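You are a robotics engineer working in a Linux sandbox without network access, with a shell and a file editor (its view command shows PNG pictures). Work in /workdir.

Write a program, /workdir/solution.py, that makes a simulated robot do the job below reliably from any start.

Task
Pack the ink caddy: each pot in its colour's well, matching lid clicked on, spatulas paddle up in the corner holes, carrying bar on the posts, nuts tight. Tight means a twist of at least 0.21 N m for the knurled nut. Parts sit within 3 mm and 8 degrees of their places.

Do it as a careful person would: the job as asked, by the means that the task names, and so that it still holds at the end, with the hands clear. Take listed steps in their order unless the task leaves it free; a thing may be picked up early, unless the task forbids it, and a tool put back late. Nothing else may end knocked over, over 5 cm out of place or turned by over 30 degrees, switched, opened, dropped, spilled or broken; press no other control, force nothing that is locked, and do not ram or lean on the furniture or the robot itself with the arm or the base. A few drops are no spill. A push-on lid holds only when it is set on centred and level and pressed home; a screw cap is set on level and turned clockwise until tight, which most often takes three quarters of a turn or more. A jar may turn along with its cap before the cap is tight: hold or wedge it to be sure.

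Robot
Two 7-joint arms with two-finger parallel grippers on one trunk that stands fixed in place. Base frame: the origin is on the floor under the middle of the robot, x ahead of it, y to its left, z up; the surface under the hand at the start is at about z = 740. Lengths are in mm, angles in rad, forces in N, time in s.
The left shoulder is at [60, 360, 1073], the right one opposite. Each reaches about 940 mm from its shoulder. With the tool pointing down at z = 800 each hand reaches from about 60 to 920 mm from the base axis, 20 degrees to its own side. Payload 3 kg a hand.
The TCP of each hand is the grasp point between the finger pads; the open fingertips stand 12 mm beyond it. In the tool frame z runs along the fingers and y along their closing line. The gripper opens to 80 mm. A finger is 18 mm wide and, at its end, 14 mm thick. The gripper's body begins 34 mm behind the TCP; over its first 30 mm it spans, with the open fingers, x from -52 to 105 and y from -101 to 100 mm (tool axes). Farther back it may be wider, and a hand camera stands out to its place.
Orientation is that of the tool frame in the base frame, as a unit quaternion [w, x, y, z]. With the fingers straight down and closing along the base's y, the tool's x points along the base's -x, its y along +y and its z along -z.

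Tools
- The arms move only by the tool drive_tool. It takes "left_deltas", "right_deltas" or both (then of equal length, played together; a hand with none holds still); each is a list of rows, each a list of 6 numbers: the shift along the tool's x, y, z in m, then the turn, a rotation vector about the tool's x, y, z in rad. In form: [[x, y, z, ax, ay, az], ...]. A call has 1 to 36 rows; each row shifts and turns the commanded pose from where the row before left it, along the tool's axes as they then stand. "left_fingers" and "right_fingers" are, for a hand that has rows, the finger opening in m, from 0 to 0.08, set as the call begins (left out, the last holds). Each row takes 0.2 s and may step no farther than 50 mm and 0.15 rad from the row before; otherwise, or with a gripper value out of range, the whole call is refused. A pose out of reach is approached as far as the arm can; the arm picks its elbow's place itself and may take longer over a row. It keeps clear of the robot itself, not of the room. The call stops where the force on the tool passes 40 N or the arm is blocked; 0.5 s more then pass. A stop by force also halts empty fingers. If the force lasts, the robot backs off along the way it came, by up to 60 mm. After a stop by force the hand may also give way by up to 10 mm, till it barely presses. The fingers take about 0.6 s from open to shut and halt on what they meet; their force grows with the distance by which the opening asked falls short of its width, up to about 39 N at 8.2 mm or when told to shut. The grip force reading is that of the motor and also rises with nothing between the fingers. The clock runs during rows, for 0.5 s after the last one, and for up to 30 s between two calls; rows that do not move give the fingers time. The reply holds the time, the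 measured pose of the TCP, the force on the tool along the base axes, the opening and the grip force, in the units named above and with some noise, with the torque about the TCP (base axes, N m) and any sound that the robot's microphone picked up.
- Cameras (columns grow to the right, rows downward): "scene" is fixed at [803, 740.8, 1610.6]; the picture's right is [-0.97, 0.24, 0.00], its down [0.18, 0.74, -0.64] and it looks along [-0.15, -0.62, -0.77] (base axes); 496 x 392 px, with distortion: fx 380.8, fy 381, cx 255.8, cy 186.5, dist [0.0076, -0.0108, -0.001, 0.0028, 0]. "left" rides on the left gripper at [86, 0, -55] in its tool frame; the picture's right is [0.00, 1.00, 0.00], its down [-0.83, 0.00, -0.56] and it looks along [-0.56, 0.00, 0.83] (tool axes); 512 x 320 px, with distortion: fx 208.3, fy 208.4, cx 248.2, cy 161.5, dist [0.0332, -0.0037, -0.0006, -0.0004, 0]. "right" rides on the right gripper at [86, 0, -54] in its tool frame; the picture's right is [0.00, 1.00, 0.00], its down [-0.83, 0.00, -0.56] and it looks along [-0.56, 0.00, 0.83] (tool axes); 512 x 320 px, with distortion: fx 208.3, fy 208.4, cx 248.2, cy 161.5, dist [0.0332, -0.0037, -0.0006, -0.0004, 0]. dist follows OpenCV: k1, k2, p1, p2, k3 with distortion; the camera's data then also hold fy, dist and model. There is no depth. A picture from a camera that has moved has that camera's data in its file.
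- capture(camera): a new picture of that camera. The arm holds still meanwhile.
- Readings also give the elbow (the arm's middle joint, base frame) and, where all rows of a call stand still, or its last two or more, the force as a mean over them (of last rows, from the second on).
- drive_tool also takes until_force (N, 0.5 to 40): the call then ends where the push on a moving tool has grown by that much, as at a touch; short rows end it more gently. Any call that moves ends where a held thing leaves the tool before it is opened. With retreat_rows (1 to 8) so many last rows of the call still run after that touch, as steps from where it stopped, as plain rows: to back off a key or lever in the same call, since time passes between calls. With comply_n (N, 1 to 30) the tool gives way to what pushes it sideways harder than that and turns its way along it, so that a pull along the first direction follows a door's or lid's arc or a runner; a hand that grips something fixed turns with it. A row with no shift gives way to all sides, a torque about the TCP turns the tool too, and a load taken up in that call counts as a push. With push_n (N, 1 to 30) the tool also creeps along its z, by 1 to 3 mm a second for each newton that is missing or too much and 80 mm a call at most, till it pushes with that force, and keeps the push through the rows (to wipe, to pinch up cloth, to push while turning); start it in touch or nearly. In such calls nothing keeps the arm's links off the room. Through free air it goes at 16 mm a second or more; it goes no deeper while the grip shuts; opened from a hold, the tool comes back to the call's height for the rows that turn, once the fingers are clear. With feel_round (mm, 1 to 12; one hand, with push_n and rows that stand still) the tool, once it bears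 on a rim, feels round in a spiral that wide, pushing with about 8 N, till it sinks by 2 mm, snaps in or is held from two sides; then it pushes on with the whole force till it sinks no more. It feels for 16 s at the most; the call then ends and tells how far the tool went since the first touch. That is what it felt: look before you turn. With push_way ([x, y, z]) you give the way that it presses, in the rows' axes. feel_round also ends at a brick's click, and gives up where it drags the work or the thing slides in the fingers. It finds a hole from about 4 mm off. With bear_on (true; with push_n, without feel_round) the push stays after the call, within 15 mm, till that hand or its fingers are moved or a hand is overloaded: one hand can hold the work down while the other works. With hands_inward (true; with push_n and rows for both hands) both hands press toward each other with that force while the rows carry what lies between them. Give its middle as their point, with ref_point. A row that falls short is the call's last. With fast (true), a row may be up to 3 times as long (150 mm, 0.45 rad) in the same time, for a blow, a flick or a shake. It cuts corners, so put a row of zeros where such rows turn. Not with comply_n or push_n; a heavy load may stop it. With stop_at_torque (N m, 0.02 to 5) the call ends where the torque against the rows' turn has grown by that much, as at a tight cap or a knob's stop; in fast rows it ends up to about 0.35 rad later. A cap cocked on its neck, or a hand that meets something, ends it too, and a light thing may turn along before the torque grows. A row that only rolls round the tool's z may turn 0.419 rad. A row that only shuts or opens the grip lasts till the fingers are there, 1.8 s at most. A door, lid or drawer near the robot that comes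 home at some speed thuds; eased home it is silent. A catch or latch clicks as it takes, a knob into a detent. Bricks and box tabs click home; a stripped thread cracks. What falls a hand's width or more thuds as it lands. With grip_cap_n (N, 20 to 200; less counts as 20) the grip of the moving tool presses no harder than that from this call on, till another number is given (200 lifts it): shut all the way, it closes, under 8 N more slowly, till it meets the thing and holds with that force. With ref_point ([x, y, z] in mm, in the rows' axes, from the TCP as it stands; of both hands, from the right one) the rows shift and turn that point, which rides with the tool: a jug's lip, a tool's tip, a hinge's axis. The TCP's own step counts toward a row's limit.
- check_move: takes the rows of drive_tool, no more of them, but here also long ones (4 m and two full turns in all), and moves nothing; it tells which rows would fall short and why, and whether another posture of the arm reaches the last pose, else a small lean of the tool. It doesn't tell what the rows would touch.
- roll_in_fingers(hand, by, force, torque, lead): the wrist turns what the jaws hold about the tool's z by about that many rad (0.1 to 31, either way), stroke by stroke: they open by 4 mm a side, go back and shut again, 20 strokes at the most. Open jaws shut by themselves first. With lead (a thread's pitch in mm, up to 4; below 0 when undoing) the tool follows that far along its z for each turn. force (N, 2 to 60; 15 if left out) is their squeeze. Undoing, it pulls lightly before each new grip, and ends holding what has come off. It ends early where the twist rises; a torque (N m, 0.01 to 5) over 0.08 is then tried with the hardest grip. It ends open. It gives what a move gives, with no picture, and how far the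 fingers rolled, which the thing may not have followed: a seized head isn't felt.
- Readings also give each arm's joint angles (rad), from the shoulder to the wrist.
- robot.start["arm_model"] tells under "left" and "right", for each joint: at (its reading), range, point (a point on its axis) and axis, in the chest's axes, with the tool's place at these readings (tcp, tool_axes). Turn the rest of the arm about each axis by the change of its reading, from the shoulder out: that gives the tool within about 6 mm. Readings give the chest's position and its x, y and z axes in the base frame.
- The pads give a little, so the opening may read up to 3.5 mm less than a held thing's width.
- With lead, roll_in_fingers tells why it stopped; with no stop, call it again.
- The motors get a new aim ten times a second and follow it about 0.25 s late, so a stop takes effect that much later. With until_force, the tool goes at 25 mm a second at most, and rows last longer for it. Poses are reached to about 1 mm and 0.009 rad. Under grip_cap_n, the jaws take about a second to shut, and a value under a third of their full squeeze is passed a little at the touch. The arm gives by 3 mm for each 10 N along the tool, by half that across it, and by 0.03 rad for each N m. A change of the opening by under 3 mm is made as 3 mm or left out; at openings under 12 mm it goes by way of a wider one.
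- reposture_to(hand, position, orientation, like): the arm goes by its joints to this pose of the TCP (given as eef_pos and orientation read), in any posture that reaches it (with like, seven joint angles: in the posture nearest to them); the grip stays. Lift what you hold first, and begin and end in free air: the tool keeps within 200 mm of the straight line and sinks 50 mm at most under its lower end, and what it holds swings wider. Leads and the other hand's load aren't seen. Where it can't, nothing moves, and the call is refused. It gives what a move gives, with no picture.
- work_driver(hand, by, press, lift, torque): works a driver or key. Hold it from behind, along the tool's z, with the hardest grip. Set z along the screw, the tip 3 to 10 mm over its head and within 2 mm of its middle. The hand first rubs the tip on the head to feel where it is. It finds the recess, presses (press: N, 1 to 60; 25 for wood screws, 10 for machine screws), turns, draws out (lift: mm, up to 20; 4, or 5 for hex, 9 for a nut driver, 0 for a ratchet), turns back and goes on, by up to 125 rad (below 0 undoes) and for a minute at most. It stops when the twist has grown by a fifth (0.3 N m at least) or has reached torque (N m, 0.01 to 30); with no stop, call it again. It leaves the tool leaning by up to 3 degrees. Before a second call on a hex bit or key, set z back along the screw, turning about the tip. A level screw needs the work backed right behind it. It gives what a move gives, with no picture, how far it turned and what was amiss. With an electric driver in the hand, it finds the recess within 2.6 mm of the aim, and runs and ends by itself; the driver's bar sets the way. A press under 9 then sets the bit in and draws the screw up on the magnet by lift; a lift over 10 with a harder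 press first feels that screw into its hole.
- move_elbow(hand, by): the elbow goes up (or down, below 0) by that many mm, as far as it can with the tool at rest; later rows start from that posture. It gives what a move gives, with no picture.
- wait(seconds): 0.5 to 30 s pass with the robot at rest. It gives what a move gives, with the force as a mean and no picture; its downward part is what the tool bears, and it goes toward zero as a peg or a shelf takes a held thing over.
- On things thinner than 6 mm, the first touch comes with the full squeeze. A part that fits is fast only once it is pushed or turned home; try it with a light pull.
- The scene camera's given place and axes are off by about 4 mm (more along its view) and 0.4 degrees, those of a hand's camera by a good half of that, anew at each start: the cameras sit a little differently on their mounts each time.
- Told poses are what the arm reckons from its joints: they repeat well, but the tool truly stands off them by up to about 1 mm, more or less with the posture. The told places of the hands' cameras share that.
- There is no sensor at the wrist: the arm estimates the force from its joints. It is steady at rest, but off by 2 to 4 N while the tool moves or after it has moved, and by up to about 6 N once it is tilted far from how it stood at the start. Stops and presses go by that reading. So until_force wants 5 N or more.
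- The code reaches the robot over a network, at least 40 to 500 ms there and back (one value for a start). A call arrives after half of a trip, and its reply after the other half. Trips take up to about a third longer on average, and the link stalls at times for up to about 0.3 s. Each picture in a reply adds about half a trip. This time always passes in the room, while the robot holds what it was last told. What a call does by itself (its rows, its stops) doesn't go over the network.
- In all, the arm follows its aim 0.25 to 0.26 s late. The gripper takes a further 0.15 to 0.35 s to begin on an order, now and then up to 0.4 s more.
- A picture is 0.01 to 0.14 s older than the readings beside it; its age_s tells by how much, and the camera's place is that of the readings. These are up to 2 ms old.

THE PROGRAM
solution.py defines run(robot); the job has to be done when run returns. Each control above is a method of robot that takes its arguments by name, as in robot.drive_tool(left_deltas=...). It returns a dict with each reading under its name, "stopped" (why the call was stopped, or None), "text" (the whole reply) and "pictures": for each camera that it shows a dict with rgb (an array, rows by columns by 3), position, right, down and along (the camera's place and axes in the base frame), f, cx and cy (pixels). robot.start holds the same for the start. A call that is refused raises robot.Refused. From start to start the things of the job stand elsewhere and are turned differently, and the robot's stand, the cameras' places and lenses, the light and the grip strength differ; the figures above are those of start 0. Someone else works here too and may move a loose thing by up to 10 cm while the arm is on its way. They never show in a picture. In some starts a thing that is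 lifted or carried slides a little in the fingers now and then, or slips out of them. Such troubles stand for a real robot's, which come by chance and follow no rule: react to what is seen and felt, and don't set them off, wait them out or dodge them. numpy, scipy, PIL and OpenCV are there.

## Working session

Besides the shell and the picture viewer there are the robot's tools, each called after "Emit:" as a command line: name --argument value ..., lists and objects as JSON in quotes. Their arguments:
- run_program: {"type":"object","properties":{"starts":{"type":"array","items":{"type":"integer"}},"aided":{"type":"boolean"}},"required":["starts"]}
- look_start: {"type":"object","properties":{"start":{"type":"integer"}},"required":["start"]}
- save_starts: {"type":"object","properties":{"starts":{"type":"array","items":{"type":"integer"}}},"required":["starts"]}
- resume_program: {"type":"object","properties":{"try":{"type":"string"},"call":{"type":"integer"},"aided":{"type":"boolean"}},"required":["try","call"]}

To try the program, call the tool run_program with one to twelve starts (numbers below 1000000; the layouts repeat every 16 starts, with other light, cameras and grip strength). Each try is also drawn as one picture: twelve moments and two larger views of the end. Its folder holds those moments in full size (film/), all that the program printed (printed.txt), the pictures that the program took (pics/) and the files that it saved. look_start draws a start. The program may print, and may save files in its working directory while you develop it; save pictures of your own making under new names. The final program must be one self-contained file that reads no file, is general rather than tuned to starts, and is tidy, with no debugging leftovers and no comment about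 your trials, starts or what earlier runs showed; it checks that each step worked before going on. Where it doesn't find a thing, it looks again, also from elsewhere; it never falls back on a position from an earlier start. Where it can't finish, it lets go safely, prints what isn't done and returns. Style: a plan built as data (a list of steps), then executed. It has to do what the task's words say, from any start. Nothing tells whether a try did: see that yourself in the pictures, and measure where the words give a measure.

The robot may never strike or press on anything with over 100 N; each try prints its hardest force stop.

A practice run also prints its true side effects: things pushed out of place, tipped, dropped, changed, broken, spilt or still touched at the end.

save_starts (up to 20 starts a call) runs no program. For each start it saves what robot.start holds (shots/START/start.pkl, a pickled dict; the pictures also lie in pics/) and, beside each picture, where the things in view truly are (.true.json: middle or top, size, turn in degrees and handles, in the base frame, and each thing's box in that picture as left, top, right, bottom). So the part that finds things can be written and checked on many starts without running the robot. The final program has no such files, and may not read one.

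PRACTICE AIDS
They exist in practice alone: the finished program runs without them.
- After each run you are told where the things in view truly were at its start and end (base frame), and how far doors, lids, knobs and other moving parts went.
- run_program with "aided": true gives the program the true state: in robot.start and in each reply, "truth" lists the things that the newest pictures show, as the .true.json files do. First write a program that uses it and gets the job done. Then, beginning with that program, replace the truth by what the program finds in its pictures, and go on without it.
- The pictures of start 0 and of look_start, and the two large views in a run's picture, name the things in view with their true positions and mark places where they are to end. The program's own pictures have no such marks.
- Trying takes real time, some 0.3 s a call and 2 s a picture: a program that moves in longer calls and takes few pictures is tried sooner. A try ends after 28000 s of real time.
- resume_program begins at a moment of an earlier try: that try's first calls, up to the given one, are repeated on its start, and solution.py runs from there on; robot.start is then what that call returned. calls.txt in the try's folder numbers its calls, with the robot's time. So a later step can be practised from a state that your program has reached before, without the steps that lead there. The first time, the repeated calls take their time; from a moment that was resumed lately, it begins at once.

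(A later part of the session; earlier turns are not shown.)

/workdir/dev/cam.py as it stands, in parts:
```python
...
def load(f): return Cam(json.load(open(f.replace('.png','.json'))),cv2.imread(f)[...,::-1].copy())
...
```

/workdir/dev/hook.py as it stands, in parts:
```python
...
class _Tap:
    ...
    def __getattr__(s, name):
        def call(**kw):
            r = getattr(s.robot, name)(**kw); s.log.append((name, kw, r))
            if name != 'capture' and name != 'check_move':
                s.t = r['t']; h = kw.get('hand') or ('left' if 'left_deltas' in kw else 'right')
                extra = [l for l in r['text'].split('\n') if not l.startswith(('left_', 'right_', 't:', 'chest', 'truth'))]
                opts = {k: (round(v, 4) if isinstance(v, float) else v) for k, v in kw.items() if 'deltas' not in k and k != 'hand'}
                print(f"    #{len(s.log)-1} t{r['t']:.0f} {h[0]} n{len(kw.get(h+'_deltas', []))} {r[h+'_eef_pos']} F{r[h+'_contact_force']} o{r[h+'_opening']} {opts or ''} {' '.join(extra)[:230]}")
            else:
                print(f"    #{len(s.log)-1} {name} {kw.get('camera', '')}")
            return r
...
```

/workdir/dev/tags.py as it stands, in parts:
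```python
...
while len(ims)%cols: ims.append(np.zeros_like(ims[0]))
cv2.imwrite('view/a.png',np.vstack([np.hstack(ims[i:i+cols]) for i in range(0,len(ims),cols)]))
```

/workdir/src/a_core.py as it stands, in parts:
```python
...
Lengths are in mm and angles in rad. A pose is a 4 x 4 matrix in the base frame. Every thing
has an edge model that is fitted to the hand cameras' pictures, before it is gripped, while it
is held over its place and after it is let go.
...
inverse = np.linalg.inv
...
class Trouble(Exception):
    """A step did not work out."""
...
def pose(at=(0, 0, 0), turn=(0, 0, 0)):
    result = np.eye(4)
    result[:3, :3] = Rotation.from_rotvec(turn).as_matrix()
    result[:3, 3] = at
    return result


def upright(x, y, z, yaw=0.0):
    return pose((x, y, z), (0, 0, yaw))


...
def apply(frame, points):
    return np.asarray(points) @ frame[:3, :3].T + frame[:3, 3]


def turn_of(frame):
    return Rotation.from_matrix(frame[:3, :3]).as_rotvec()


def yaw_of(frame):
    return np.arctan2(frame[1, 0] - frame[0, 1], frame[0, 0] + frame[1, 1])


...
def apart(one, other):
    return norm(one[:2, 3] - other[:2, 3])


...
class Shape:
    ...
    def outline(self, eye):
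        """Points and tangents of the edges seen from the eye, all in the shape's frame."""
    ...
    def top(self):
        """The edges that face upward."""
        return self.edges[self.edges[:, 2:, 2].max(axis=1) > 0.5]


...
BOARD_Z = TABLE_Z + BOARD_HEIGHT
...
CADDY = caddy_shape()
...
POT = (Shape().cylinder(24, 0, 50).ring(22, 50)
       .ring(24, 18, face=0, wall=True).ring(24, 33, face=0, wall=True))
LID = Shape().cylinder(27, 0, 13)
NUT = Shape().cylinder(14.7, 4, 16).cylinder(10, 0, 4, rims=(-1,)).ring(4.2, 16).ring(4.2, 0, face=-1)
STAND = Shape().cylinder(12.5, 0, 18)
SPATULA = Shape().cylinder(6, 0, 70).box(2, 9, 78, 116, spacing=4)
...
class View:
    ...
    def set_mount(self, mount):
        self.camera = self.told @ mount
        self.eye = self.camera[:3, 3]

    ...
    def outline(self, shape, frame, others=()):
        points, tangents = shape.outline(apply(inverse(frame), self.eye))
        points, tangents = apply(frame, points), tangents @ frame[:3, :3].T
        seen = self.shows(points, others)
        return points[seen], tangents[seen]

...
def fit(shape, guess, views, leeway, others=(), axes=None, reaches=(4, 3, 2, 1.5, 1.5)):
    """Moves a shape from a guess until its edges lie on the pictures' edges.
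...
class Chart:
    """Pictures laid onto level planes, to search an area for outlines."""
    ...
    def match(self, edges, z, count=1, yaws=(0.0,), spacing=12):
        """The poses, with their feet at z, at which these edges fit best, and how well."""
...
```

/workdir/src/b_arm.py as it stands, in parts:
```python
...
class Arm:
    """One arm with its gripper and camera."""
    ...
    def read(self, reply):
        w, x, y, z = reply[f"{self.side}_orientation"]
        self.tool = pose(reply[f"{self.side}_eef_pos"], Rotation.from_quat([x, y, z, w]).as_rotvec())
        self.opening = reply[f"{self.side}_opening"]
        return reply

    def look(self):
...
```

Emit:
run_program --starts '[9,10,14,6]'

```text
start 9: the program ran to its end; ended at 59 s after 33 calls; force stops 0; side effects: none; picture: runs/008_start9/film.png
truly, at the start (base frame, mm): red ink pot middle [747.0, 243.0, 777.0], turned -117.0 degrees; yellow ink pot middle [568.0, 223.0, 777.0], turned -55.0 degrees; blue ink pot middle [671.0, 320.0, 777.0], turned -90.0 degrees; green ink pot middle [774.0, 319.0, 777.0], turned -157.0 degrees; black ink pot middle [671.0, 235.0, 777.0], turned -90.0 degrees; pink ink pot middle [553.0, 332.0, 777.0], turned 66.0 degrees; pot spatula middle [616.0, 405.0, 810.0], turned -90.0 degrees; pot spatula middle [691.0, 405.0, 810.0], turned -90.0 degrees; pot spatula middle [616.0, -390.0, 810.0], turned -90.0 degrees; pot spatula middle [691.0, -390.0, 810.0], turned -90.0 degrees; carrying bar middle [833.0, 10.0, 765.0], turned -90.0 degrees; red lid middle [532.0, -258.0, 758.0], turned -99.0 degrees; yellow lid middle [825.0, -307.0, 758.0], turned -65.0 degrees; blue lid middle [534.0, -169.0, 758.0], turned 167.0 degrees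; green lid middle [671.0, -215.0, 758.0], turned -90.0 degrees; black lid middle [671.0, -303.0, 758.0], turned -90.0 degrees
truly, at the end (base frame, mm): red ink pot middle [747.0, 243.0, 777.0], turned -117.0 degrees; yellow ink pot middle [568.0, 223.0, 777.0], turned -55.0 degrees; blue ink pot middle [671.0, 320.0, 777.0], turned -90.0 degrees; green ink pot middle [774.0, 319.0, 777.0], turned -157.0 degrees; black ink pot middle [671.0, 235.0, 777.0], turned -90.0 degrees; pink ink pot middle [553.0, 332.0, 777.0], turned 66.0 degrees; pot spatula middle [616.0, 405.0, 810.0], turned -90.0 degrees; pot spatula middle [691.0, 405.0, 810.0], turned -90.0 degrees; pot spatula middle [616.0, -390.0, 810.0], turned -90.0 degrees; pot spatula middle [691.0, -390.0, 810.0], turned -90.0 degrees; carrying bar middle [833.0, 10.0, 765.0], turned -90.0 degrees; red lid middle [532.0, -258.0, 758.0], turned -99.0 degrees; yellow lid middle [825.0, -307.0, 758.0], turned -65.0 degrees; blue lid middle [534.0, -169.0, 758.0], turned 167.0 degrees; green lid middle [671.0, -215.0, 758.0], turned -90.0 degrees; black lid middle [671.0, -303.0, 758.0], turned -90.0 degrees
 right joints allow a turn about the tool's z of: [0.524, -5.585]
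    #3 capture right
    #4 t10 r n13 [702.2, -17.9, 917.0] F[-1.8, -1.3, -0.7] o80.0  right joints allow a turn about the tool's z of: [2.269, -4.014]
    #5 capture right
    #6 t14 r n13 [701.3, -18.4, 976.6] F[-1.3, -0.5, 0.0] o80.0  right joints allow a turn about the tool's z of: [3.665, -2.443]
    #7 capture right
    #8 t17 r n13 [699.5, -19.6, 925.3] F[-1.3, -2.1, 0.4] o80.0  right joints allow a turn about the tool's z of: [5.411, -0.873]
    #9 capture right
    #10 t21 r n14 [702.5, -319.6, 1017.2] F[-2.4, -0.3, 0.9] o80.0  right joints allow a turn about the tool's z of: [3.84, -2.269]
    #11 t22 r n1 [701.3, -318.1, 1015.9] F[-2.3, -0.7, -1.3] o80.0  right joints allow a turn about the tool's z of: [3.84, -2.269]
    #12 capture right
    #13 t26 r n15 [700.5, -319.7, 1015.7] F[-1.4, -0.7, 0.8] o80.0  right joints allow a turn about the tool's z of: [2.094, -4.189]
    #14 capture right
    #15 t28 r n8 [500.8, -86.8, 1006.5] F[-1.5, -2.4, -0.7] o80.0  right joints allow a turn about the tool's z of: [0.698, -4.887]
    #16 capture right
    #17 t32 r n12 [402.7, -559.9, 1049.8] F[-2.7, -1.0, -1.3] o80.0  right joints allow a turn about the tool's z of: [2.967, -4.538]
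    #18 t36 l n14 [705.1, 45.2, 965.4] F[-0.3, 0.0, -0.4] o80.0  left joints allow a turn about the tool's z of: [5.585, -0.524]
    #19 t38 l n1 [701.2, 40.3, 965.9] F[0.5, 0.9, -0.3] o80.0  left joints allow a turn about the tool's z of: [5.585, -0.524]
    #20 capture left
    #21 t42 l n13 [701.0, 42.2, 916.3] F[0.1, 0.1, -0.6] o80.0  left joints allow a turn about the tool's z of: [4.014, -2.094]
    #22 capture left
    #23 t45 l n13 [701.3, 42.6, 975.8] F[-0.8, 1.1, -0.9] o80.0  left joints allow a turn about the tool's z of: [2.443, -3.665]
    #24 capture left
    #25 t49 l n13 [700.8, 42.5, 925.8] F[-0.3, -1.2, 0.2] o80.0  left joints allow a turn about the tool's z of: [0.873, -5.236]
    #26 capture left
    #27 t52 l n14 [702.7, 342.7, 1016.0] F[0.0, -1.1, -0.8] o80.0  left joints allow a turn about the tool's z of: [2.269, -3.84]
    #28 capture left
    #29 t56 l n15 [701.4, 341.8, 1016.2] F[0.0, -0.4, -0.6] o80.0  left joints allow a turn about the tool's z of: [4.189, -1.92]
    #30 capture left
    #31 t59 l n8 [500.4, 112.4, 1006.6] F[-0.1, 0.4, -0.3] o80.0  left joints allow a turn about the tool's z of: [4.887, -0.698]
    #32 capture left
    #33 capture scene
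real 43 cpu 2 began 19:18:54

start 10: the program ran to its end; ended at 72 s after 34 calls; force stops 0; side effects: none; picture: runs/008_start10/film.png
truly, at the start (base frame, mm): red ink pot middle [868.0, 402.0, 777.0], turned 67.0 degrees; yellow ink pot middle [607.0, 327.0, 777.0], turned -83.0 degrees; blue ink pot middle [721.0, 470.0, 777.0], turned -90.0 degrees; green ink pot middle [811.0, 470.0, 777.0], turned -90.0 degrees; black ink pot middle [703.0, 400.0, 777.0], turned 135.0 degrees; pink ink pot middle [594.0, 474.0, 777.0], turned 75.0 degrees; pot spatula middle [666.0, 555.0, 810.0], turned -90.0 degrees; pot spatula middle [741.0, 555.0, 810.0], turned -90.0 degrees; pot spatula middle [666.0, -240.0, 810.0], turned -90.0 degrees; pot spatula middle [741.0, -240.0, 810.0], turned -90.0 degrees; carrying bar middle [883.0, 160.0, 765.0], turned -90.0 degrees; red lid middle [615.0, -143.0, 758.0], turned -33.0 degrees; yellow lid middle [811.0, -153.0, 758.0], turned -90.0 degrees; blue lid middle [606.0, -43.0, 758.0], turned -139.0 degrees; green lid middle [721.0, -65.0, 758.0], turned -90.0 degrees; black lid middle [721.0, -153.0, 758.0], turned -90.0 degrees
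truly, at the end (base frame, mm): red ink pot middle [868.0, 402.0, 777.0], turned 67.0 degrees; yellow ink pot middle [607.0, 327.0, 777.0], turned -83.0 degrees; blue ink pot middle [721.0, 470.0, 777.0], turned -90.0 degrees; green ink pot middle [811.0, 470.0, 777.0], turned -90.0 degrees; black ink pot middle [703.0, 400.0, 777.0], turned 135.0 degrees; pink ink pot middle [594.0, 474.0, 777.0], turned 75.0 degrees; pot spatula middle [666.0, 555.0, 810.0], turned -90.0 degrees; pot spatula middle [741.0, 555.0, 810.0], turned -90.0 degrees; pot spatula middle [666.0, -240.0, 810.0], turned -90.0 degrees; pot spatula middle [741.0, -240.0, 810.0], turned -90.0 degrees; carrying bar middle [883.0, 160.0, 765.0], turned -90.0 degrees; red lid middle [615.0, -143.0, 758.0], turned -33.0 degrees; yellow lid middle [811.0, -153.0, 758.0], turned -90.0 degrees; blue lid middle [606.0, -43.0, 758.0], turned -139.0 degrees; green lid middle [721.0, -65.0, 758.0], turned -90.0 degrees; black lid middle [721.0, -153.0, 758.0], turned -90.0 degrees
916.2] F[-0.8, 0.4, 0.6] o80.1  right joints allow a turn about the tool's z of: [3.142, -4.712]
    #5 capture right
    #6 t16 r n13 [656.1, 60.6, 975.0] F[-0.5, -0.9, -1.0] o80.1  right joints allow a turn about the tool's z of: [4.363, -2.793]
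    #7 capture right
    #8 t20 r n13 [657.4, 63.1, 927.4] F[0.6, -1.3, 1.2] o80.1  right joints allow a turn about the tool's z of: [6.109, -1.396]
    #9 t21 r n1 [656.6, 61.3, 925.2] F[1.4, 1.0, 0.3] o80.1  right joints allow a turn about the tool's z of: [6.109, -1.396]
    #10 capture right
    #11 t26 r n15 [751.8, -168.6, 1016.6] F[0.2, -0.6, -1.2] o80.1  right joints allow a turn about the tool's z of: [3.84, -2.269]
    #12 t27 r n1 [754.3, -171.4, 1016.9] F[-1.9, -1.0, -0.5] o80.1  right joints allow a turn about the tool's z of: [3.84, -2.269]
    #13 capture right
    #14 t31 r n15 [753.6, -170.0, 1016.5] F[0.9, -0.3, -2.2] o80.1  right joints allow a turn about the tool's z of: [2.094, -4.014]
    #15 capture right
    #16 t34 r n8 [552.6, 58.9, 1005.6] F[-0.3, -0.9, -0.5] o80.1  right joints allow a turn about the tool's z of: [0.698, -5.585]
    #17 capture right
    #18 t40 r n15 [395.8, -557.9, 1050.4] F[-0.5, -0.3, 1.2] o80.1  right joints allow a turn about the tool's z of: [2.967, -4.538]
    #19 t43 l n12 [750.2, 187.7, 964.8] F[0.8, -0.3, 0.0] o80.1  left joints allow a turn about the tool's z of: [5.585, -0.524]
    #20 capture left
    #21 t47 l n13 [752.0, 188.7, 917.4] F[0.6, 0.5, 2.4] o80.1  left joints allow a turn about the tool's z of: [4.014, -2.094]
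    #22 capture left
    #23 t51 l n13 [751.1, 189.1, 976.1] F[0.9, 0.6, 1.6] o80.1  left joints allow a turn about the tool's z of: [2.443, -3.665]
    #24 capture left
    #25 t56 l n13 [752.5, 188.8, 925.0] F[0.1, 1.6, 0.1] o80.1  left joints allow a turn about the tool's z of: [0.873, -5.236]
    #26 capture left
    #27 t61 l n14 [751.4, 486.8, 1017.5] F[1.8, 0.5, 3.0] o80.1  left joints allow a turn about the tool's z of: [2.269, -4.014]
    #28 t62 l n1 [750.9, 488.7, 1016.1] F[1.2, 0.0, 3.2] o80.1  left joints allow a turn about the tool's z of: [2.269, -4.014]
    #29 capture left
    #30 t67 l n15 [750.7, 489.1, 1016.3] F[0.7, -0.5, -0.6] o80.1  left joints allow a turn about the tool's z of: [4.014, -2.094]
    #31 capture left
    #32 t71 l n8 [551.0, 257.6, 1006.9] F[1.4, 0.7, -0.3] o80.1  left joints allow a turn about the tool's z of: [4.887, -0.698]
    #33 capture left
    #34 capture scene
real 49 cpu 2 began 19:18:54

start 14: the program ran to its end; ended at 58 s after 33 calls; force stops 0; side effects: none; picture: runs/008_start14/film.png
truly, at the start (base frame, mm): red ink pot middle [761.0, 385.0, 777.0], turned -90.0 degrees; yellow ink pot middle [549.0, 319.0, 777.0], turned 154.0 degrees; blue ink pot middle [671.0, 470.0, 777.0], turned -90.0 degrees; green ink pot middle [744.0, 485.0, 777.0], turned 138.0 degrees; black ink pot middle [649.0, 398.0, 777.0], turned 20.0 degrees; pink ink pot middle [543.0, 443.0, 777.0], turned -179.0 degrees; pot spatula middle [616.0, 555.0, 810.0], turned -90.0 degrees; pot spatula middle [691.0, 555.0, 810.0], turned -90.0 degrees; pot spatula middle [616.0, -240.0, 810.0], turned -90.0 degrees; pot spatula middle [691.0, -240.0, 810.0], turned -90.0 degrees; carrying bar middle [833.0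, 160.0, 765.0], turned -90.0 degrees; red lid middle [531.0, -132.0, 758.0], turned -93.0 degrees; yellow lid middle [765.0, -165.0, 758.0], turned 108.0 degrees; blue lid middle [559.0, -27.0, 758.0], turned -132.0 degrees; green lid middle [671.0, -65.0, 758.0], turned -90.0 degrees; black lid middle [671.0, -153.0, 758.0], turned -90.0 degrees
truly, at the end (base frame, mm): red ink pot middle [761.0, 385.0, 777.0], turned -90.0 degrees; yellow ink pot middle [549.0, 319.0, 777.0], turned 154.0 degrees; blue ink pot middle [671.0, 470.0, 777.0], turned -90.0 degrees; green ink pot middle [744.0, 485.0, 777.0], turned 138.0 degrees; black ink pot middle [649.0, 398.0, 777.0], turned 20.0 degrees; pink ink pot middle [543.0, 443.0, 777.0], turned -179.0 degrees; pot spatula middle [616.0, 555.0, 810.0], turned -90.0 degrees; pot spatula middle [691.0, 555.0, 810.0], turned -90.0 degrees; pot spatula middle [616.0, -240.0, 810.0], turned -90.0 degrees; pot spatula middle [691.0, -240.0, 810.0], turned -90.0 degrees; carrying bar middle [833.0, 160.0, 765.0], turned -90.0 degrees; red lid middle [531.0, -132.0, 758.0], turned -93.0 degrees; yellow lid middle [765.0, -165.0, 758.0], turned 108.0 degrees; blue lid middle [559.0, -27.0, 758.0], turned -132.0 degrees; green lid middle [671.0, -65.0, 758.0], turned -90.0 degrees; black lid middle [671.0, -153.0, 758.0], turned -90.0 degrees
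0, 0.1] o80.0  right joints allow a turn about the tool's z of: [1.047, -5.76]
    #3 capture right
    #4 t10 r n13 [644.3, 78.5, 916.4] F[-0.8, 0.9, 0.6] o80.0  right joints allow a turn about the tool's z of: [2.793, -4.363]
    #5 capture right
    #6 t13 r n13 [643.7, 78.3, 975.8] F[-1.2, 0.9, -0.9] o80.0  right joints allow a turn about the tool's z of: [4.189, -2.618]
    #7 capture right
    #8 t17 r n13 [643.1, 77.8, 925.8] F[0.2, 1.5, 1.3] o80.0  right joints allow a turn about the tool's z of: [5.934, -1.222]
    #9 capture right
    #10 t20 r n14 [710.6, -174.7, 1016.9] F[-0.6, 2.4, -1.7] o80.0  right joints allow a turn about the tool's z of: [3.84, -2.269]
    #11 t21 r n1 [708.1, -173.4, 1015.2] F[-0.6, 0.4, -0.4] o80.0  right joints allow a turn about the tool's z of: [3.84, -2.269]
    #12 capture right
    #13 t25 r n15 [708.0, -174.6, 1016.6] F[-0.7, 0.8, -1.5] o80.0  right joints allow a turn about the tool's z of: [2.094, -4.014]
    #14 capture right
    #15 t27 r n8 [507.8, 55.3, 1006.1] F[0.7, 0.1, 0.9] o80.0  right joints allow a turn about the tool's z of: [0.698, -5.585]
    #16 capture right
    #17 t31 r n15 [400.3, -560.4, 1050.5] F[-0.3, 1.5, -1.3] o80.0  right joints allow a turn about the tool's z of: [2.967, -4.538]
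    #18 t35 l n12 [706.7, 187.3, 968.8] F[-0.4, 0.3, -1.7] o80.0  left joints allow a turn about the tool's z of: [5.76, -0.524]
    #19 t36 l n1 [706.9, 187.2, 965.8] F[-0.8, 0.4, -0.1] o80.0  left joints allow a turn about the tool's z of: [5.76, -0.524]
    #20 capture left
    #21 t40 l n13 [706.5, 187.4, 916.4] F[-0.4, 0.1, 1.3] o80.0  left joints allow a turn about the tool's z of: [4.189, -2.094]
    #22 capture left
    #23 t43 l n13 [706.9, 186.7, 976.1] F[0.0, -0.6, -0.9] o80.0  left joints allow a turn about the tool's z of: [2.618, -3.665]
    #24 capture left
    #25 t46 l n13 [707.1, 186.9, 925.8] F[0.1, -0.5, 0.9] o80.0  left joints allow a turn about the tool's z of: [1.047, -5.236]
    #26 capture left
    #27 t51 l n15 [706.6, 486.1, 1015.8] F[-0.4, 0.3, 1.0] o80.0  left joints allow a turn about the tool's z of: [2.269, -3.84]
    #28 capture left
    #29 t55 l n15 [704.9, 486.6, 1015.9] F[0.0, 0.3, -1.5] o80.0  left joints allow a turn about the tool's z of: [4.189, -2.094]
    #30 capture left
    #31 t58 l n8 [505.1, 257.6, 1006.5] F[0.4, 0.7, 0.3] o80.0  left joints allow a turn about the tool's z of: [4.887, -0.873]
    #32 capture left
    #33 capture scene
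real 42 cpu 2 began 19:18:54

start 6: the program ran to its end; ended at 64 s after 34 calls; force stops 0; side effects: none; picture: runs/008_start6/film.png
truly, at the start (base frame, mm): red ink pot middle [698.0, 273.0, 777.0], turned 48.0 degrees; yellow ink pot middle [531.0, 235.0, 777.0], turned -90.0 degrees; blue ink pot middle [510.0, 135.0, 777.0], turned 81.0 degrees; green ink pot middle [614.0, 322.0, 777.0], turned -136.0 degrees; black ink pot middle [621.0, 235.0, 777.0], turned -90.0 degrees; pink ink pot middle [531.0, 320.0, 777.0], turned -90.0 degrees; pot spatula middle [566.0, 405.0, 810.0], turned -90.0 degrees; pot spatula middle [641.0, 405.0, 810.0], turned -90.0 degrees; pot spatula middle [566.0, -390.0, 810.0], turned -90.0 degrees; pot spatula middle [641.0, -390.0, 810.0], turned -90.0 degrees; carrying bar middle [783.0, 10.0, 765.0], turned -90.0 degrees; red lid middle [501.0, -303.0, 758.0], turned -120.0 degrees; yellow lid middle [711.0, -303.0, 758.0], turned -90.0 degrees; blue lid middle [500.0, -197.0, 758.0], turned 101.0 degrees; green lid middle [621.0, -215.0, 758.0], turned -90.0 degrees; black lid middle [595.0, -304.0, 758.0], turned 89.0 degrees
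truly, at the end (base frame, mm): red ink pot middle [698.0, 273.0, 777.0], turned 48.0 degrees; yellow ink pot middle [531.0, 235.0, 777.0], turned -90.0 degrees; blue ink pot middle [510.0, 135.0, 777.0], turned 81.0 degrees; green ink pot middle [614.0, 322.0, 777.0], turned -136.0 degrees; black ink pot middle [621.0, 235.0, 777.0], turned -90.0 degrees; pink ink pot middle [531.0, 320.0, 777.0], turned -90.0 degrees; pot spatula middle [566.0, 405.0, 810.0], turned -90.0 degrees; pot spatula middle [641.0, 405.0, 810.0], turned -90.0 degrees; pot spatula middle [566.0, -390.0, 810.0], turned -90.0 degrees; pot spatula middle [641.0, -390.0, 810.0], turned -90.0 degrees; carrying bar middle [783.0, 10.0, 765.0], turned -90.0 degrees; red lid middle [501.0, -303.0, 758.0], turned -120.0 degrees; yellow lid middle [711.0, -303.0, 758.0], turned -90.0 degrees; blue lid middle [500.0, -197.0, 758.0], turned 101.0 degrees; green lid middle [621.0, -215.0, 758.0], turned -90.0 degrees; black lid middle [595.0, -304.0, 758.0], turned 89.0 degrees
22.5, 916.8] F[0.7, 0.2, -0.1] o80.0  right joints allow a turn about the tool's z of: [2.094, -4.189]
    #5 capture right
    #6 t16 r n13 [649.9, -20.6, 975.7] F[0.3, 0.5, 0.0] o80.0  right joints allow a turn about the tool's z of: [3.665, -2.618]
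    #7 capture right
    #8 t20 r n13 [647.1, -22.1, 926.4] F[0.9, 0.2, 1.1] o80.0  right joints allow a turn about the tool's z of: [5.236, -1.047]
    #9 t21 r n1 [649.8, -21.6, 926.0] F[-0.6, 0.1, 1.0] o80.0  right joints allow a turn about the tool's z of: [5.236, -1.047]
    #10 capture right
    #11 t25 r n15 [647.4, -324.0, 1015.4] F[0.8, 0.6, -0.2] o80.0  right joints allow a turn about the tool's z of: [3.84, -2.443]
    #12 t26 r n1 [649.1, -321.3, 1016.6] F[-0.2, -0.6, -0.4] o80.0  right joints allow a turn about the tool's z of: [3.84, -2.443]
    #13 capture right
    #14 t30 r n15 [646.4, -321.3, 1014.7] F[1.0, 0.2, 0.6] o80.0  right joints allow a turn about the tool's z of: [1.92, -4.189]
    #15 t31 r n1 [649.8, -321.6, 1016.3] F[-0.6, 0.9, 0.5] o80.0  right joints allow a turn about the tool's z of: [1.92, -4.189]
    #16 capture right
    #17 t34 r n8 [449.1, -91.1, 1007.1] F[1.1, -0.7, -0.8] o80.0  right joints allow a turn about the tool's z of: [1.396, -4.887]
    #18 capture right
    #19 t37 r n11 [398.1, -561.3, 1049.7] F[-0.6, 2.1, -0.3] o80.0  right joints allow a turn about the tool's z of: [2.967, -4.538]
    #20 t41 l n14 [648.9, 37.3, 964.8] F[-0.4, -0.1, 1.0] o80.0  left joints allow a turn about the tool's z of: [5.76, -0.524]
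    #21 capture left
    #22 t45 l n13 [650.3, 37.7, 916.6] F[-0.5, -0.8, 2.0] o80.0  left joints allow a turn about the tool's z of: [4.189, -2.094]
    #23 capture left
    #24 t49 l n13 [651.0, 39.2, 977.0] F[0.2, 0.0, 0.6] o80.0  left joints allow a turn about the tool's z of: [2.618, -3.665]
    #25 capture left
    #26 t52 l n13 [650.9, 39.7, 924.6] F[-1.7, 0.9, 1.7] o80.0  left joints allow a turn about the tool's z of: [1.047, -5.236]
    #27 capture left
    #28 t56 l n15 [651.2, 337.8, 1015.8] F[0.0, 0.2, 0.4] o80.0  left joints allow a turn about the tool's z of: [2.443, -3.84]
    #29 capture left
    #30 t61 l n15 [651.2, 339.6, 1016.2] F[0.0, -0.8, 0.8] o80.0  left joints allow a turn about the tool's z of: [4.189, -1.92]
    #31 capture left
    #32 t64 l n8 [448.9, 108.7, 1006.7] F[1.0, -0.5, 0.9] o80.0  left joints allow a turn about the tool's z of: [4.887, -1.396]
    #33 capture left
    #34 capture scene
real 45 cpu 2 began 19:18:54
```

```bash
cd /workdir && cat > dev/shots.py <<'E'
import sys,pickle,cv2,numpy as np
"""shots.py run scale cols [indices] -> view/a.png"""
log=pickle.load(open(f'runs/{sys.argv[1]}/log.pkl','rb')); sc=float(sys.argv[2]); cols=int(sys.argv[3])
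idx=eval(sys.argv[4]) if len(sys.argv)>4 else range(len(log)); ims=[]
for i in idx:
    if i>=len(log): break
    n,kw,r=log[i]
    if n!='capture': continue
    im=r['pictures'][kw['camera']]['rgb'][...,::-1]; im=cv2.resize(im,(int(512*sc),int(320*sc)),interpolation=cv2.INTER_CUBIC if sc>1 else cv2.INTER_AREA)
    cv2.putText(im,f"{i} {kw['camera']}",(4,14),0,0.5,(0,255,255),1); ims.append(im)
while len(ims)%cols: ims.append(np.zeros_like(ims[0]))
cv2.imwrite('view/a.png',np.vstack([np.hstack(ims[i:i+cols]) for i in range(0,len(ims),cols)]))
E
python3 dev/shots.py 008_start14 0.95 4
```

```text
(no output)
```

View /workdir/view/a.png

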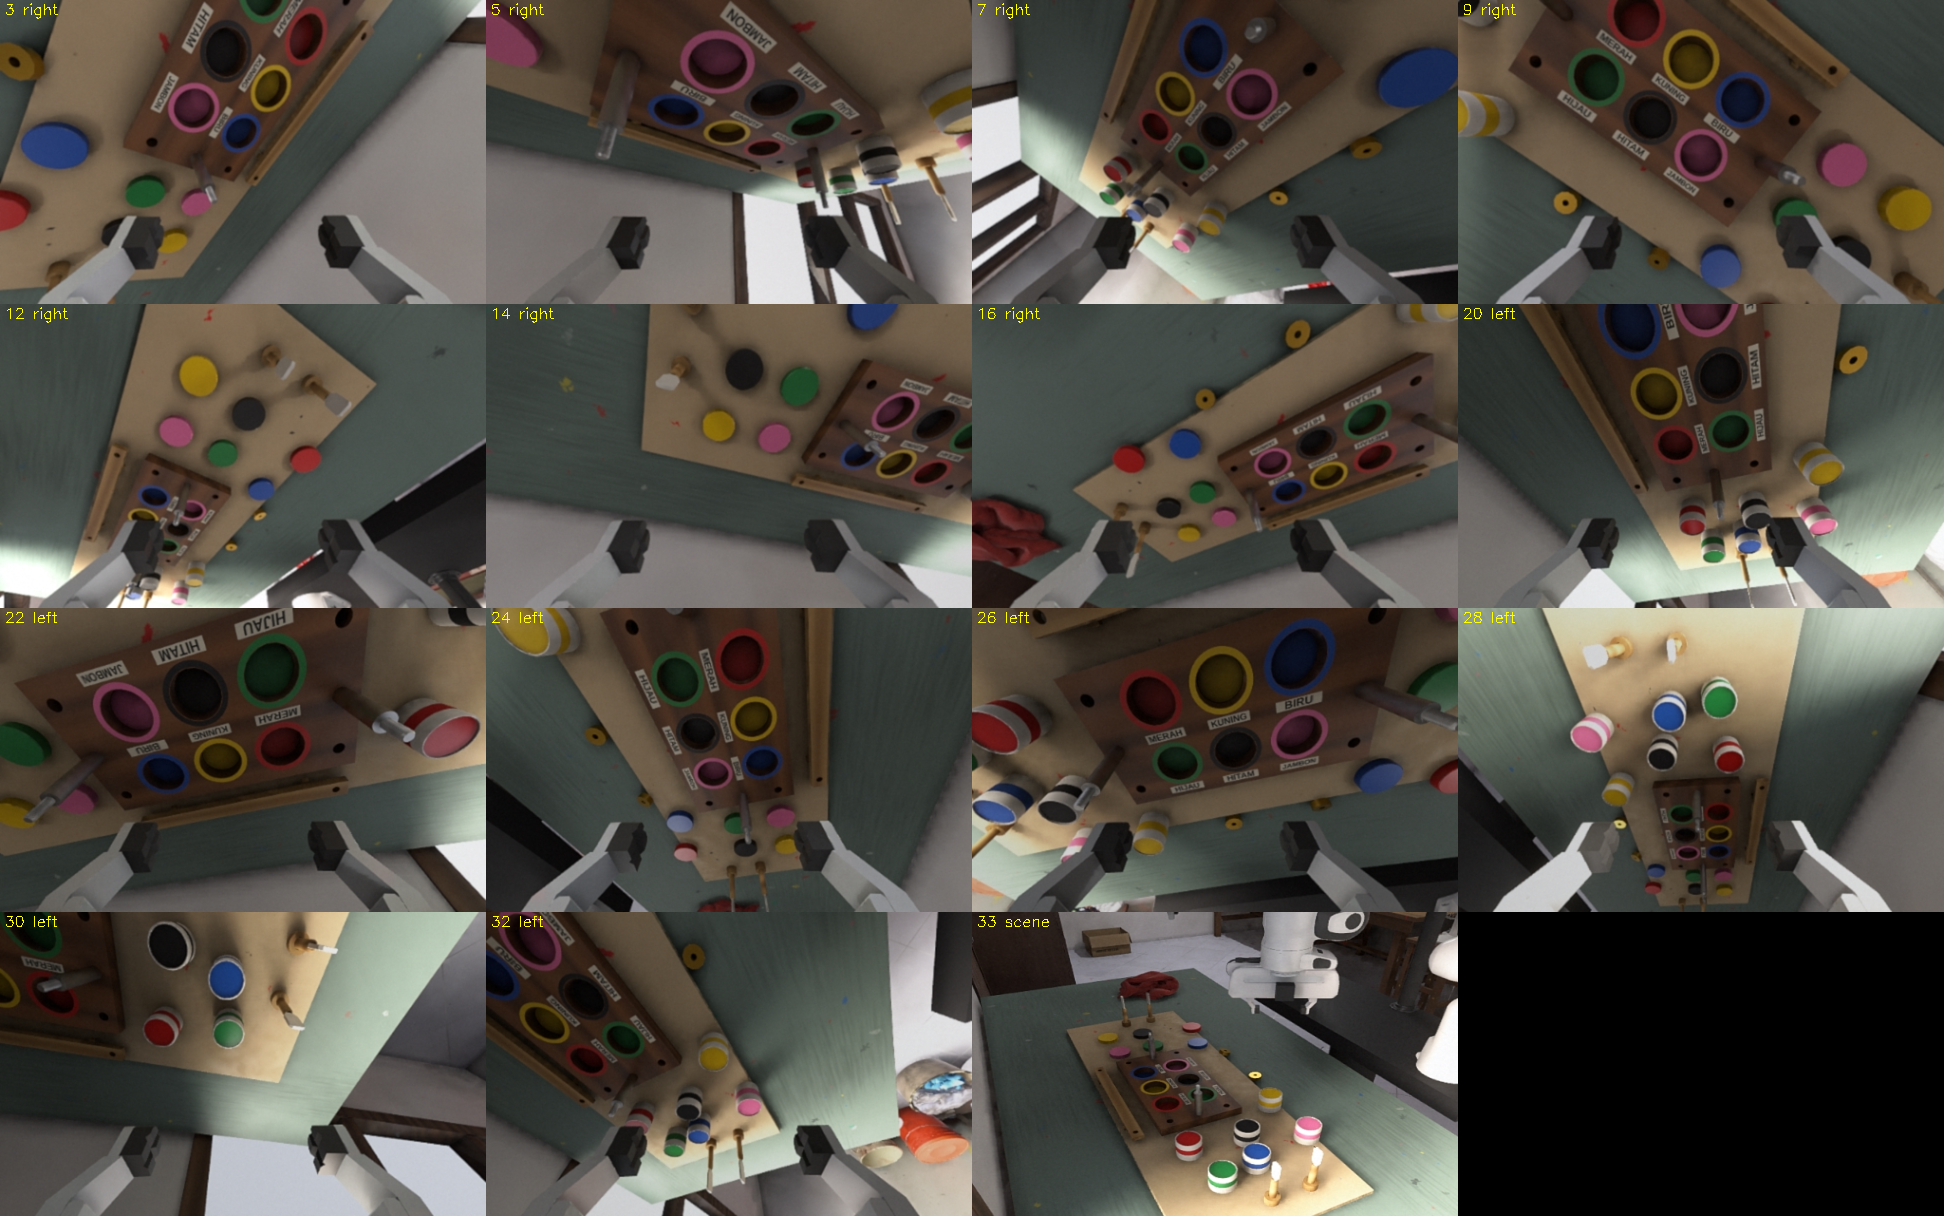

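```bash
cd /workdir && cat > dev/lab.py <<'E'
import time,pickle,json,glob,sys,os
for _f in sorted(glob.glob('src/[a-z]_*.py')): exec(compile(open(_f).read(),_f,'exec'))
np.set_printoptions(precision=2,suppress=True,linewidth=220)
def truth(s):
    d={}
    for f in sorted(glob.glob(f'shots/{s%16}/pics/*.true.json')):
        for t in json.load(open(f))['things']: d[(t['name'],tuple(t['centre']))]=t
    return list(d.values())
def true_caddy(s):
    b=[t for t in truth(s) if 'bar' in t['name']][0]['centre']; return upright(b[0]-132,b[1],BOARD_Z)
class Stub:
    def __init__(s,start): s.start=start
    def capture(s,camera): return s.next
def load_views(run):
    log=pickle.load(open(f'runs/{run}/log.pkl','rb')); st=Stub(log[0][2]); arms={h:Arm(st,h) for h in('left','right')}; out=[]
    for i,(n,kw,r) in enumerate(log):
        if n=='capture' and kw['camera']!='scene':
            st.next=r; a=arms[kw['camera']]; v=a.look(); v.side=a.side; v.i=i; v.tool=a.tool; v.opening=a.opening; out.append(v)
        elif n not in('capture','check_move'):
            for a in arms.values(): a.read(r)
    return log,arms,out
def draw(view,items,scale=3,crop=None,others=(),size=None):
    """items: (shape,pose)"""
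    im=view.rgb[...,::-1].astype(np.uint8)
    if crop is not None:
        c=view.pixels(np.array(crop[0],float)); h=crop[1]*view.focal[0]/max(30,((crop[0]-view.eye)@view.camera[:3,2])); scale=(size or 300)/(2*h); o=c-h; W=H=size or 300
    else: o=np.zeros(2); H,W=[int(x*scale) for x in im.shape[:2]]
    M=np.array([[scale,0,-o[0]*scale],[0,scale,-o[1]*scale]]); im=cv2.warpAffine(im,M,(W,H),flags=cv2.INTER_CUBIC)
    for sh,fr in items:
        P,T=view.outline(sh,fr,others)
        if len(P):
            for u in (view.pixels(P)-o)*scale: cv2.circle(im,(int(u[0]*16),int(u[1]*16)),14,(255,255,0),-1,cv2.LINE_AA,4)
    cv2.putText(im,str(getattr(view,'i','')),(3,13),0,0.45,(0,255,255),1)
    return im
def sheet(ims,cols,name='view/a.png'):
    ims=list(ims)
    while len(ims)%cols: ims.append(np.zeros_like(ims[0]))
    cv2.imwrite(name,np.vstack([np.hstack(ims[i:i+cols]) for i in range(0,len(ims),cols)]))
E
cat > src/c_sight.py <<'E'


# ---------------------------------------------------------------- finding things

def find_caddy(view, middle, half, yaws):
    guess = Chart([view], middle, half, 3).match(CADDY.top(), BOARD_Z, yaws=yaws)[0][0]
    return fit(CADDY, guess, [view], (6, 6, 4, 0.01, 0.01, 0.04), reaches=(6, 4, 3, 2, 1.5, 1.5))


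def calibrate(views, caddy):
    """How a hand's camera sits on its mount, and the caddy's pose, from views of the caddy."""
    sights = []
    for view in views:
        found = find_caddy(view, caddy[:2, 3], (200, 200), [yaw_of(caddy)])
        if found.support > 0.35 and apart(found.pose, caddy) < 40:
            points = view.outline(CADDY, found.pose)[0]
            sights.append((view, apply(inverse(found.pose), points), view.pixels(points)))
    if len(sights) < 3:
        raise Trouble("the caddy is not seen from enough sides")

    def poses(x):
        return pose(3 * x[:3], 0.005 * x[3:6]), caddy @ upright(*(x[6:] * (30, 30, 0.3, 0.05)))

    def misses(x):
        mount, frame = poses(x)
        parts = [x]
        for view, points, pixels in sights:
            view.set_mount(mount)
            miss = view.pixels(apply(frame, points)) - pixels
            parts.append(8 * miss.ravel() / np.sqrt(len(points)))
        return np.hstack(parts)

    return poses(least_squares(misses, np.zeros(10), diff_step=None).x)
E
cat > dev/t_cal.py <<'E'
exec(open('dev/lab.py').read())
data={}
for s in (6,9,10,14):
    log,arms,views=load_views(f'008_start{s}'); c=true_caddy(s); t0=time.time()
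    for h in('right','left'):
        vs=[v for v in views if v.side==h]
        m,f=calibrate(vs[:4],c@upright(5,-5,0,0.005))
        for v in vs: v.set_mount(m)
        print(s,h,'mount',m[:3,3],turn_of(m)*1000,'caddy',f[:3,3]-c[:3,3],round(yaw_of(f)*1000,1))
        print('     ',' | '.join(f"{r.pose[:2,3]-c[:2,3]} {yaw_of(r.pose)*1000:.0f} s{r.support:.2f}" for r in [fit(CADDY,f,[v],(3,3,0,0,0,.02)) for v in vs]))
    print(time.time()-t0)
    data[s]=views
pickle.dump({s:[(v.i,v.side,np.linalg.inv(v.told)@v.camera) for v in vs] for s,vs in data.items()},open('dev/mounts.pkl','wb'))
print(pickle.load(open('dev/he.pkl','rb')))
E
python3 dev/t_cal.py
```

```text
6 right mount [-0.37  4.03 -1.61] [-4.27 -0.59  0.85] caddy [ 0.4   1.11 -0.03] 3.4
      [0.32 1.01] 4 s0.62 | [0.35 1.26] 3 s0.62 | [0.52 0.99] 3 s0.62 | [0.88 0.83] 3 s0.64 | [-0.25  1.44] 3 s0.65 | [-0.87  1.56] 5 s0.63 | [-0.05  1.56] 5 s0.65
6 left mount [ 0.8  -0.6   0.97] [-0.63 -0.04 -0.02] caddy [-0.54  0.27  0.01] -1.0
      [-0.45  0.34] -1 s0.56 | [-0.58  0.29] -2 s0.60 | [-0.58  0.25] -0 s0.59 | [-0.5   0.25] -1 s0.59 | [-0.98  1.33] -1 s0.59 | [-1.36  0.01] -5 s0.60 | [-0.44 -0.27] -1 s0.60
0.7010955810546875
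9 right mount [ 1.1   0.75 -4.  ] [-5.61 -0.44 -0.68] caddy [ 0.14  1.43 -0.05] -1.5
      [0.22 1.41] -2 s0.62 | [-0.02  1.57] -1 s0.61 | [0.55 1.34] -2 s0.62 | [-0.    1.37] -2 s0.64 | [0.93 0.98] -3 s0.66 | [0.62 1.73] -1 s0.63 | [0.41 1.28] -2 s0.66
9 left mount [-0.47  0.48 -2.02] [ 0.59 -0.48  0.24] caddy [ 0.42  0.78 -0.02] 0.9
      [0.26 0.99] 0 s0.59 | [0.47 0.65] 1 s0.62 | [0.29 0.91] 1 s0.62 | [0.56 0.71] 1 s0.62 | [-0.22  0.62] 1 s0.66 | [0.16 0.16] -2 s0.61 | [0.74 0.21] -1 s0.63
0.6537518501281738
10 right mount [-0.06  1.75  0.21] [-1.76 -2.77  3.09] caddy [-1.1  -1.9  -0.08] 1.1
      [-0.89 -2.  ] 2 s0.60 | [-1.27 -1.89] 2 s0.63 | [-1.05 -1.94] 1 s0.62 | [-1.21 -1.79] 1 s0.61 | [ 0.21 -1.66] -1 s0.67 | [-0.58 -1.15] 2 s0.64 | [ 0.25 -1.91] 2 s0.63
10 left mount [-0.64 -1.82  0.58] [-3.95  3.72  2.89] caddy [0.27 0.07 0.01] 1.8
      [0.28 0.08] 2 s0.64 | [0.31 0.05] 3 s0.66 | [0.14 0.12] 1 s0.65 | [ 0.34 -0.09] 1 s0.63 | [0.4  0.37] 2 s0.70 | [ 0.6  -0.08] 1 s0.61 | [0.32 0.27] 4 s0.67
0.6618385314941406
14 right mount [-2.04 -2.1   2.52] [-1.45  1.48  4.1 ] caddy [0.12 2.08 0.18] 0.6
      [-0.45  2.38] 2 s0.55 | [0.44 2.  ] -2 s0.58 | [-0.06  2.23] -0 s0.56 | [0.34 1.73] 2 s0.58 | [1.04 2.21] -2 s0.59 | [-0.29  2.02] 4 s0.58 | [0.49 2.78] 3 s0.60
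14 left mount [ 0.59 -2.06 -2.61] [3.3  4.74 2.55] caddy [ 0.78  0.32 -0.01] 3.8
      [0.69 0.22] 3 s0.59 | [0.79 0.38] 2 s0.61 | [0.74 0.15] 4 s0.59 | [0.86 0.45] 5 s0.61 | [1.52 0.8 ] 3 s0.63 | [ 1.42 -0.24] 2 s0.57 | [ 1.45 -1.19] 2 s0.60
0.6511688232421875
[ 0.71 -0.67  0.29 -4.62  0.99 -0.67  0.04  4.7  -2.53 -4.15 -3.78  3.4 ]
```

```bash
cd /workdir && cat >> dev/lab.py <<'E'
def old_views(run):
    log=pickle.load(open(f'runs/{run}/log.pkl','rb')); st=Stub(pickle.load(open('shots/6/start.pkl','rb'))); arms={h:Arm(st,h) for h in('left','right')}; he=pickle.load(open('dev/he.pkl','rb')); out={}
    for h,d in (('left',he[:6]),('right',he[6:])): arms[h].mount=pose(d[:3],d[3:]/1000)
    for i,l in enumerate(log):
        if l['cam']=='scene': continue
        a=arms[l['cam']]; a.read(l); st.next=l; v=a.look(); v.side=a.side; v.i=i; v.tool=a.tool; v.opening=a.opening; v.tag=l['tag']; out[i]=v
    return out
E
cat > dev/t_dims.py <<'E'
exec(open('dev/lab.py').read())
A=old_views('005_start6'); B=old_views('006_start6'); ims=[]
def show(sh,g,vs,half,zc,lee=(3,3,.5,0,0,0)):
    f=fit(sh,g,vs,lee); print(f.pose[:3,3],round(f.support,2),f.count)
    for v in vs: ims.append(draw(v,[(sh,f.pose)],crop=(apply(f.pose,(0,0,zc)),half),size=470))
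show(POT,upright(621,235,752),[A[0],A[1]],38,28)
show(LID,upright(595,-304,752),[A[7],A[8]],36,7)
show(SPATULA,upright(641,-390,752),[A[14],A[15]],62,75)
show(SPATULA,upright(566,-390,752),[A[21],A[22]],62,75)
v=B[17]; t=v.tool[:3,3]
show(NUT,upright(t[0],t[1],740),[B[16],B[17]],22,9)
show(CADDY,upright(651,10,752),[A[18],A[25]],70,24,(2,2,.5,0,0,.01))
ims[-2]=draw(A[18],[(CADDY,upright(651,10,752))],crop=(np.array([651,-126,835.]),45),size=470)
ims[-1]=draw(A[17],[(STAND,upright(641,-390,752))],crop=(np.array([641,-390,762.]),25),size=470)
sheet(ims,4)
E
python3 dev/t_dims.py
```

```text
[621.27 236.34 752.67] 0.51 294
[ 596.23 -302.74  751.92] 0.67 134
[ 642.36 -390.11  751.91] 0.49 182
[ 565.56 -388.96  751.66] 0.38 185
[447.76  55.09 740.37] 0.62 121
[651.79  11.22 752.97] 0.53 1095
```

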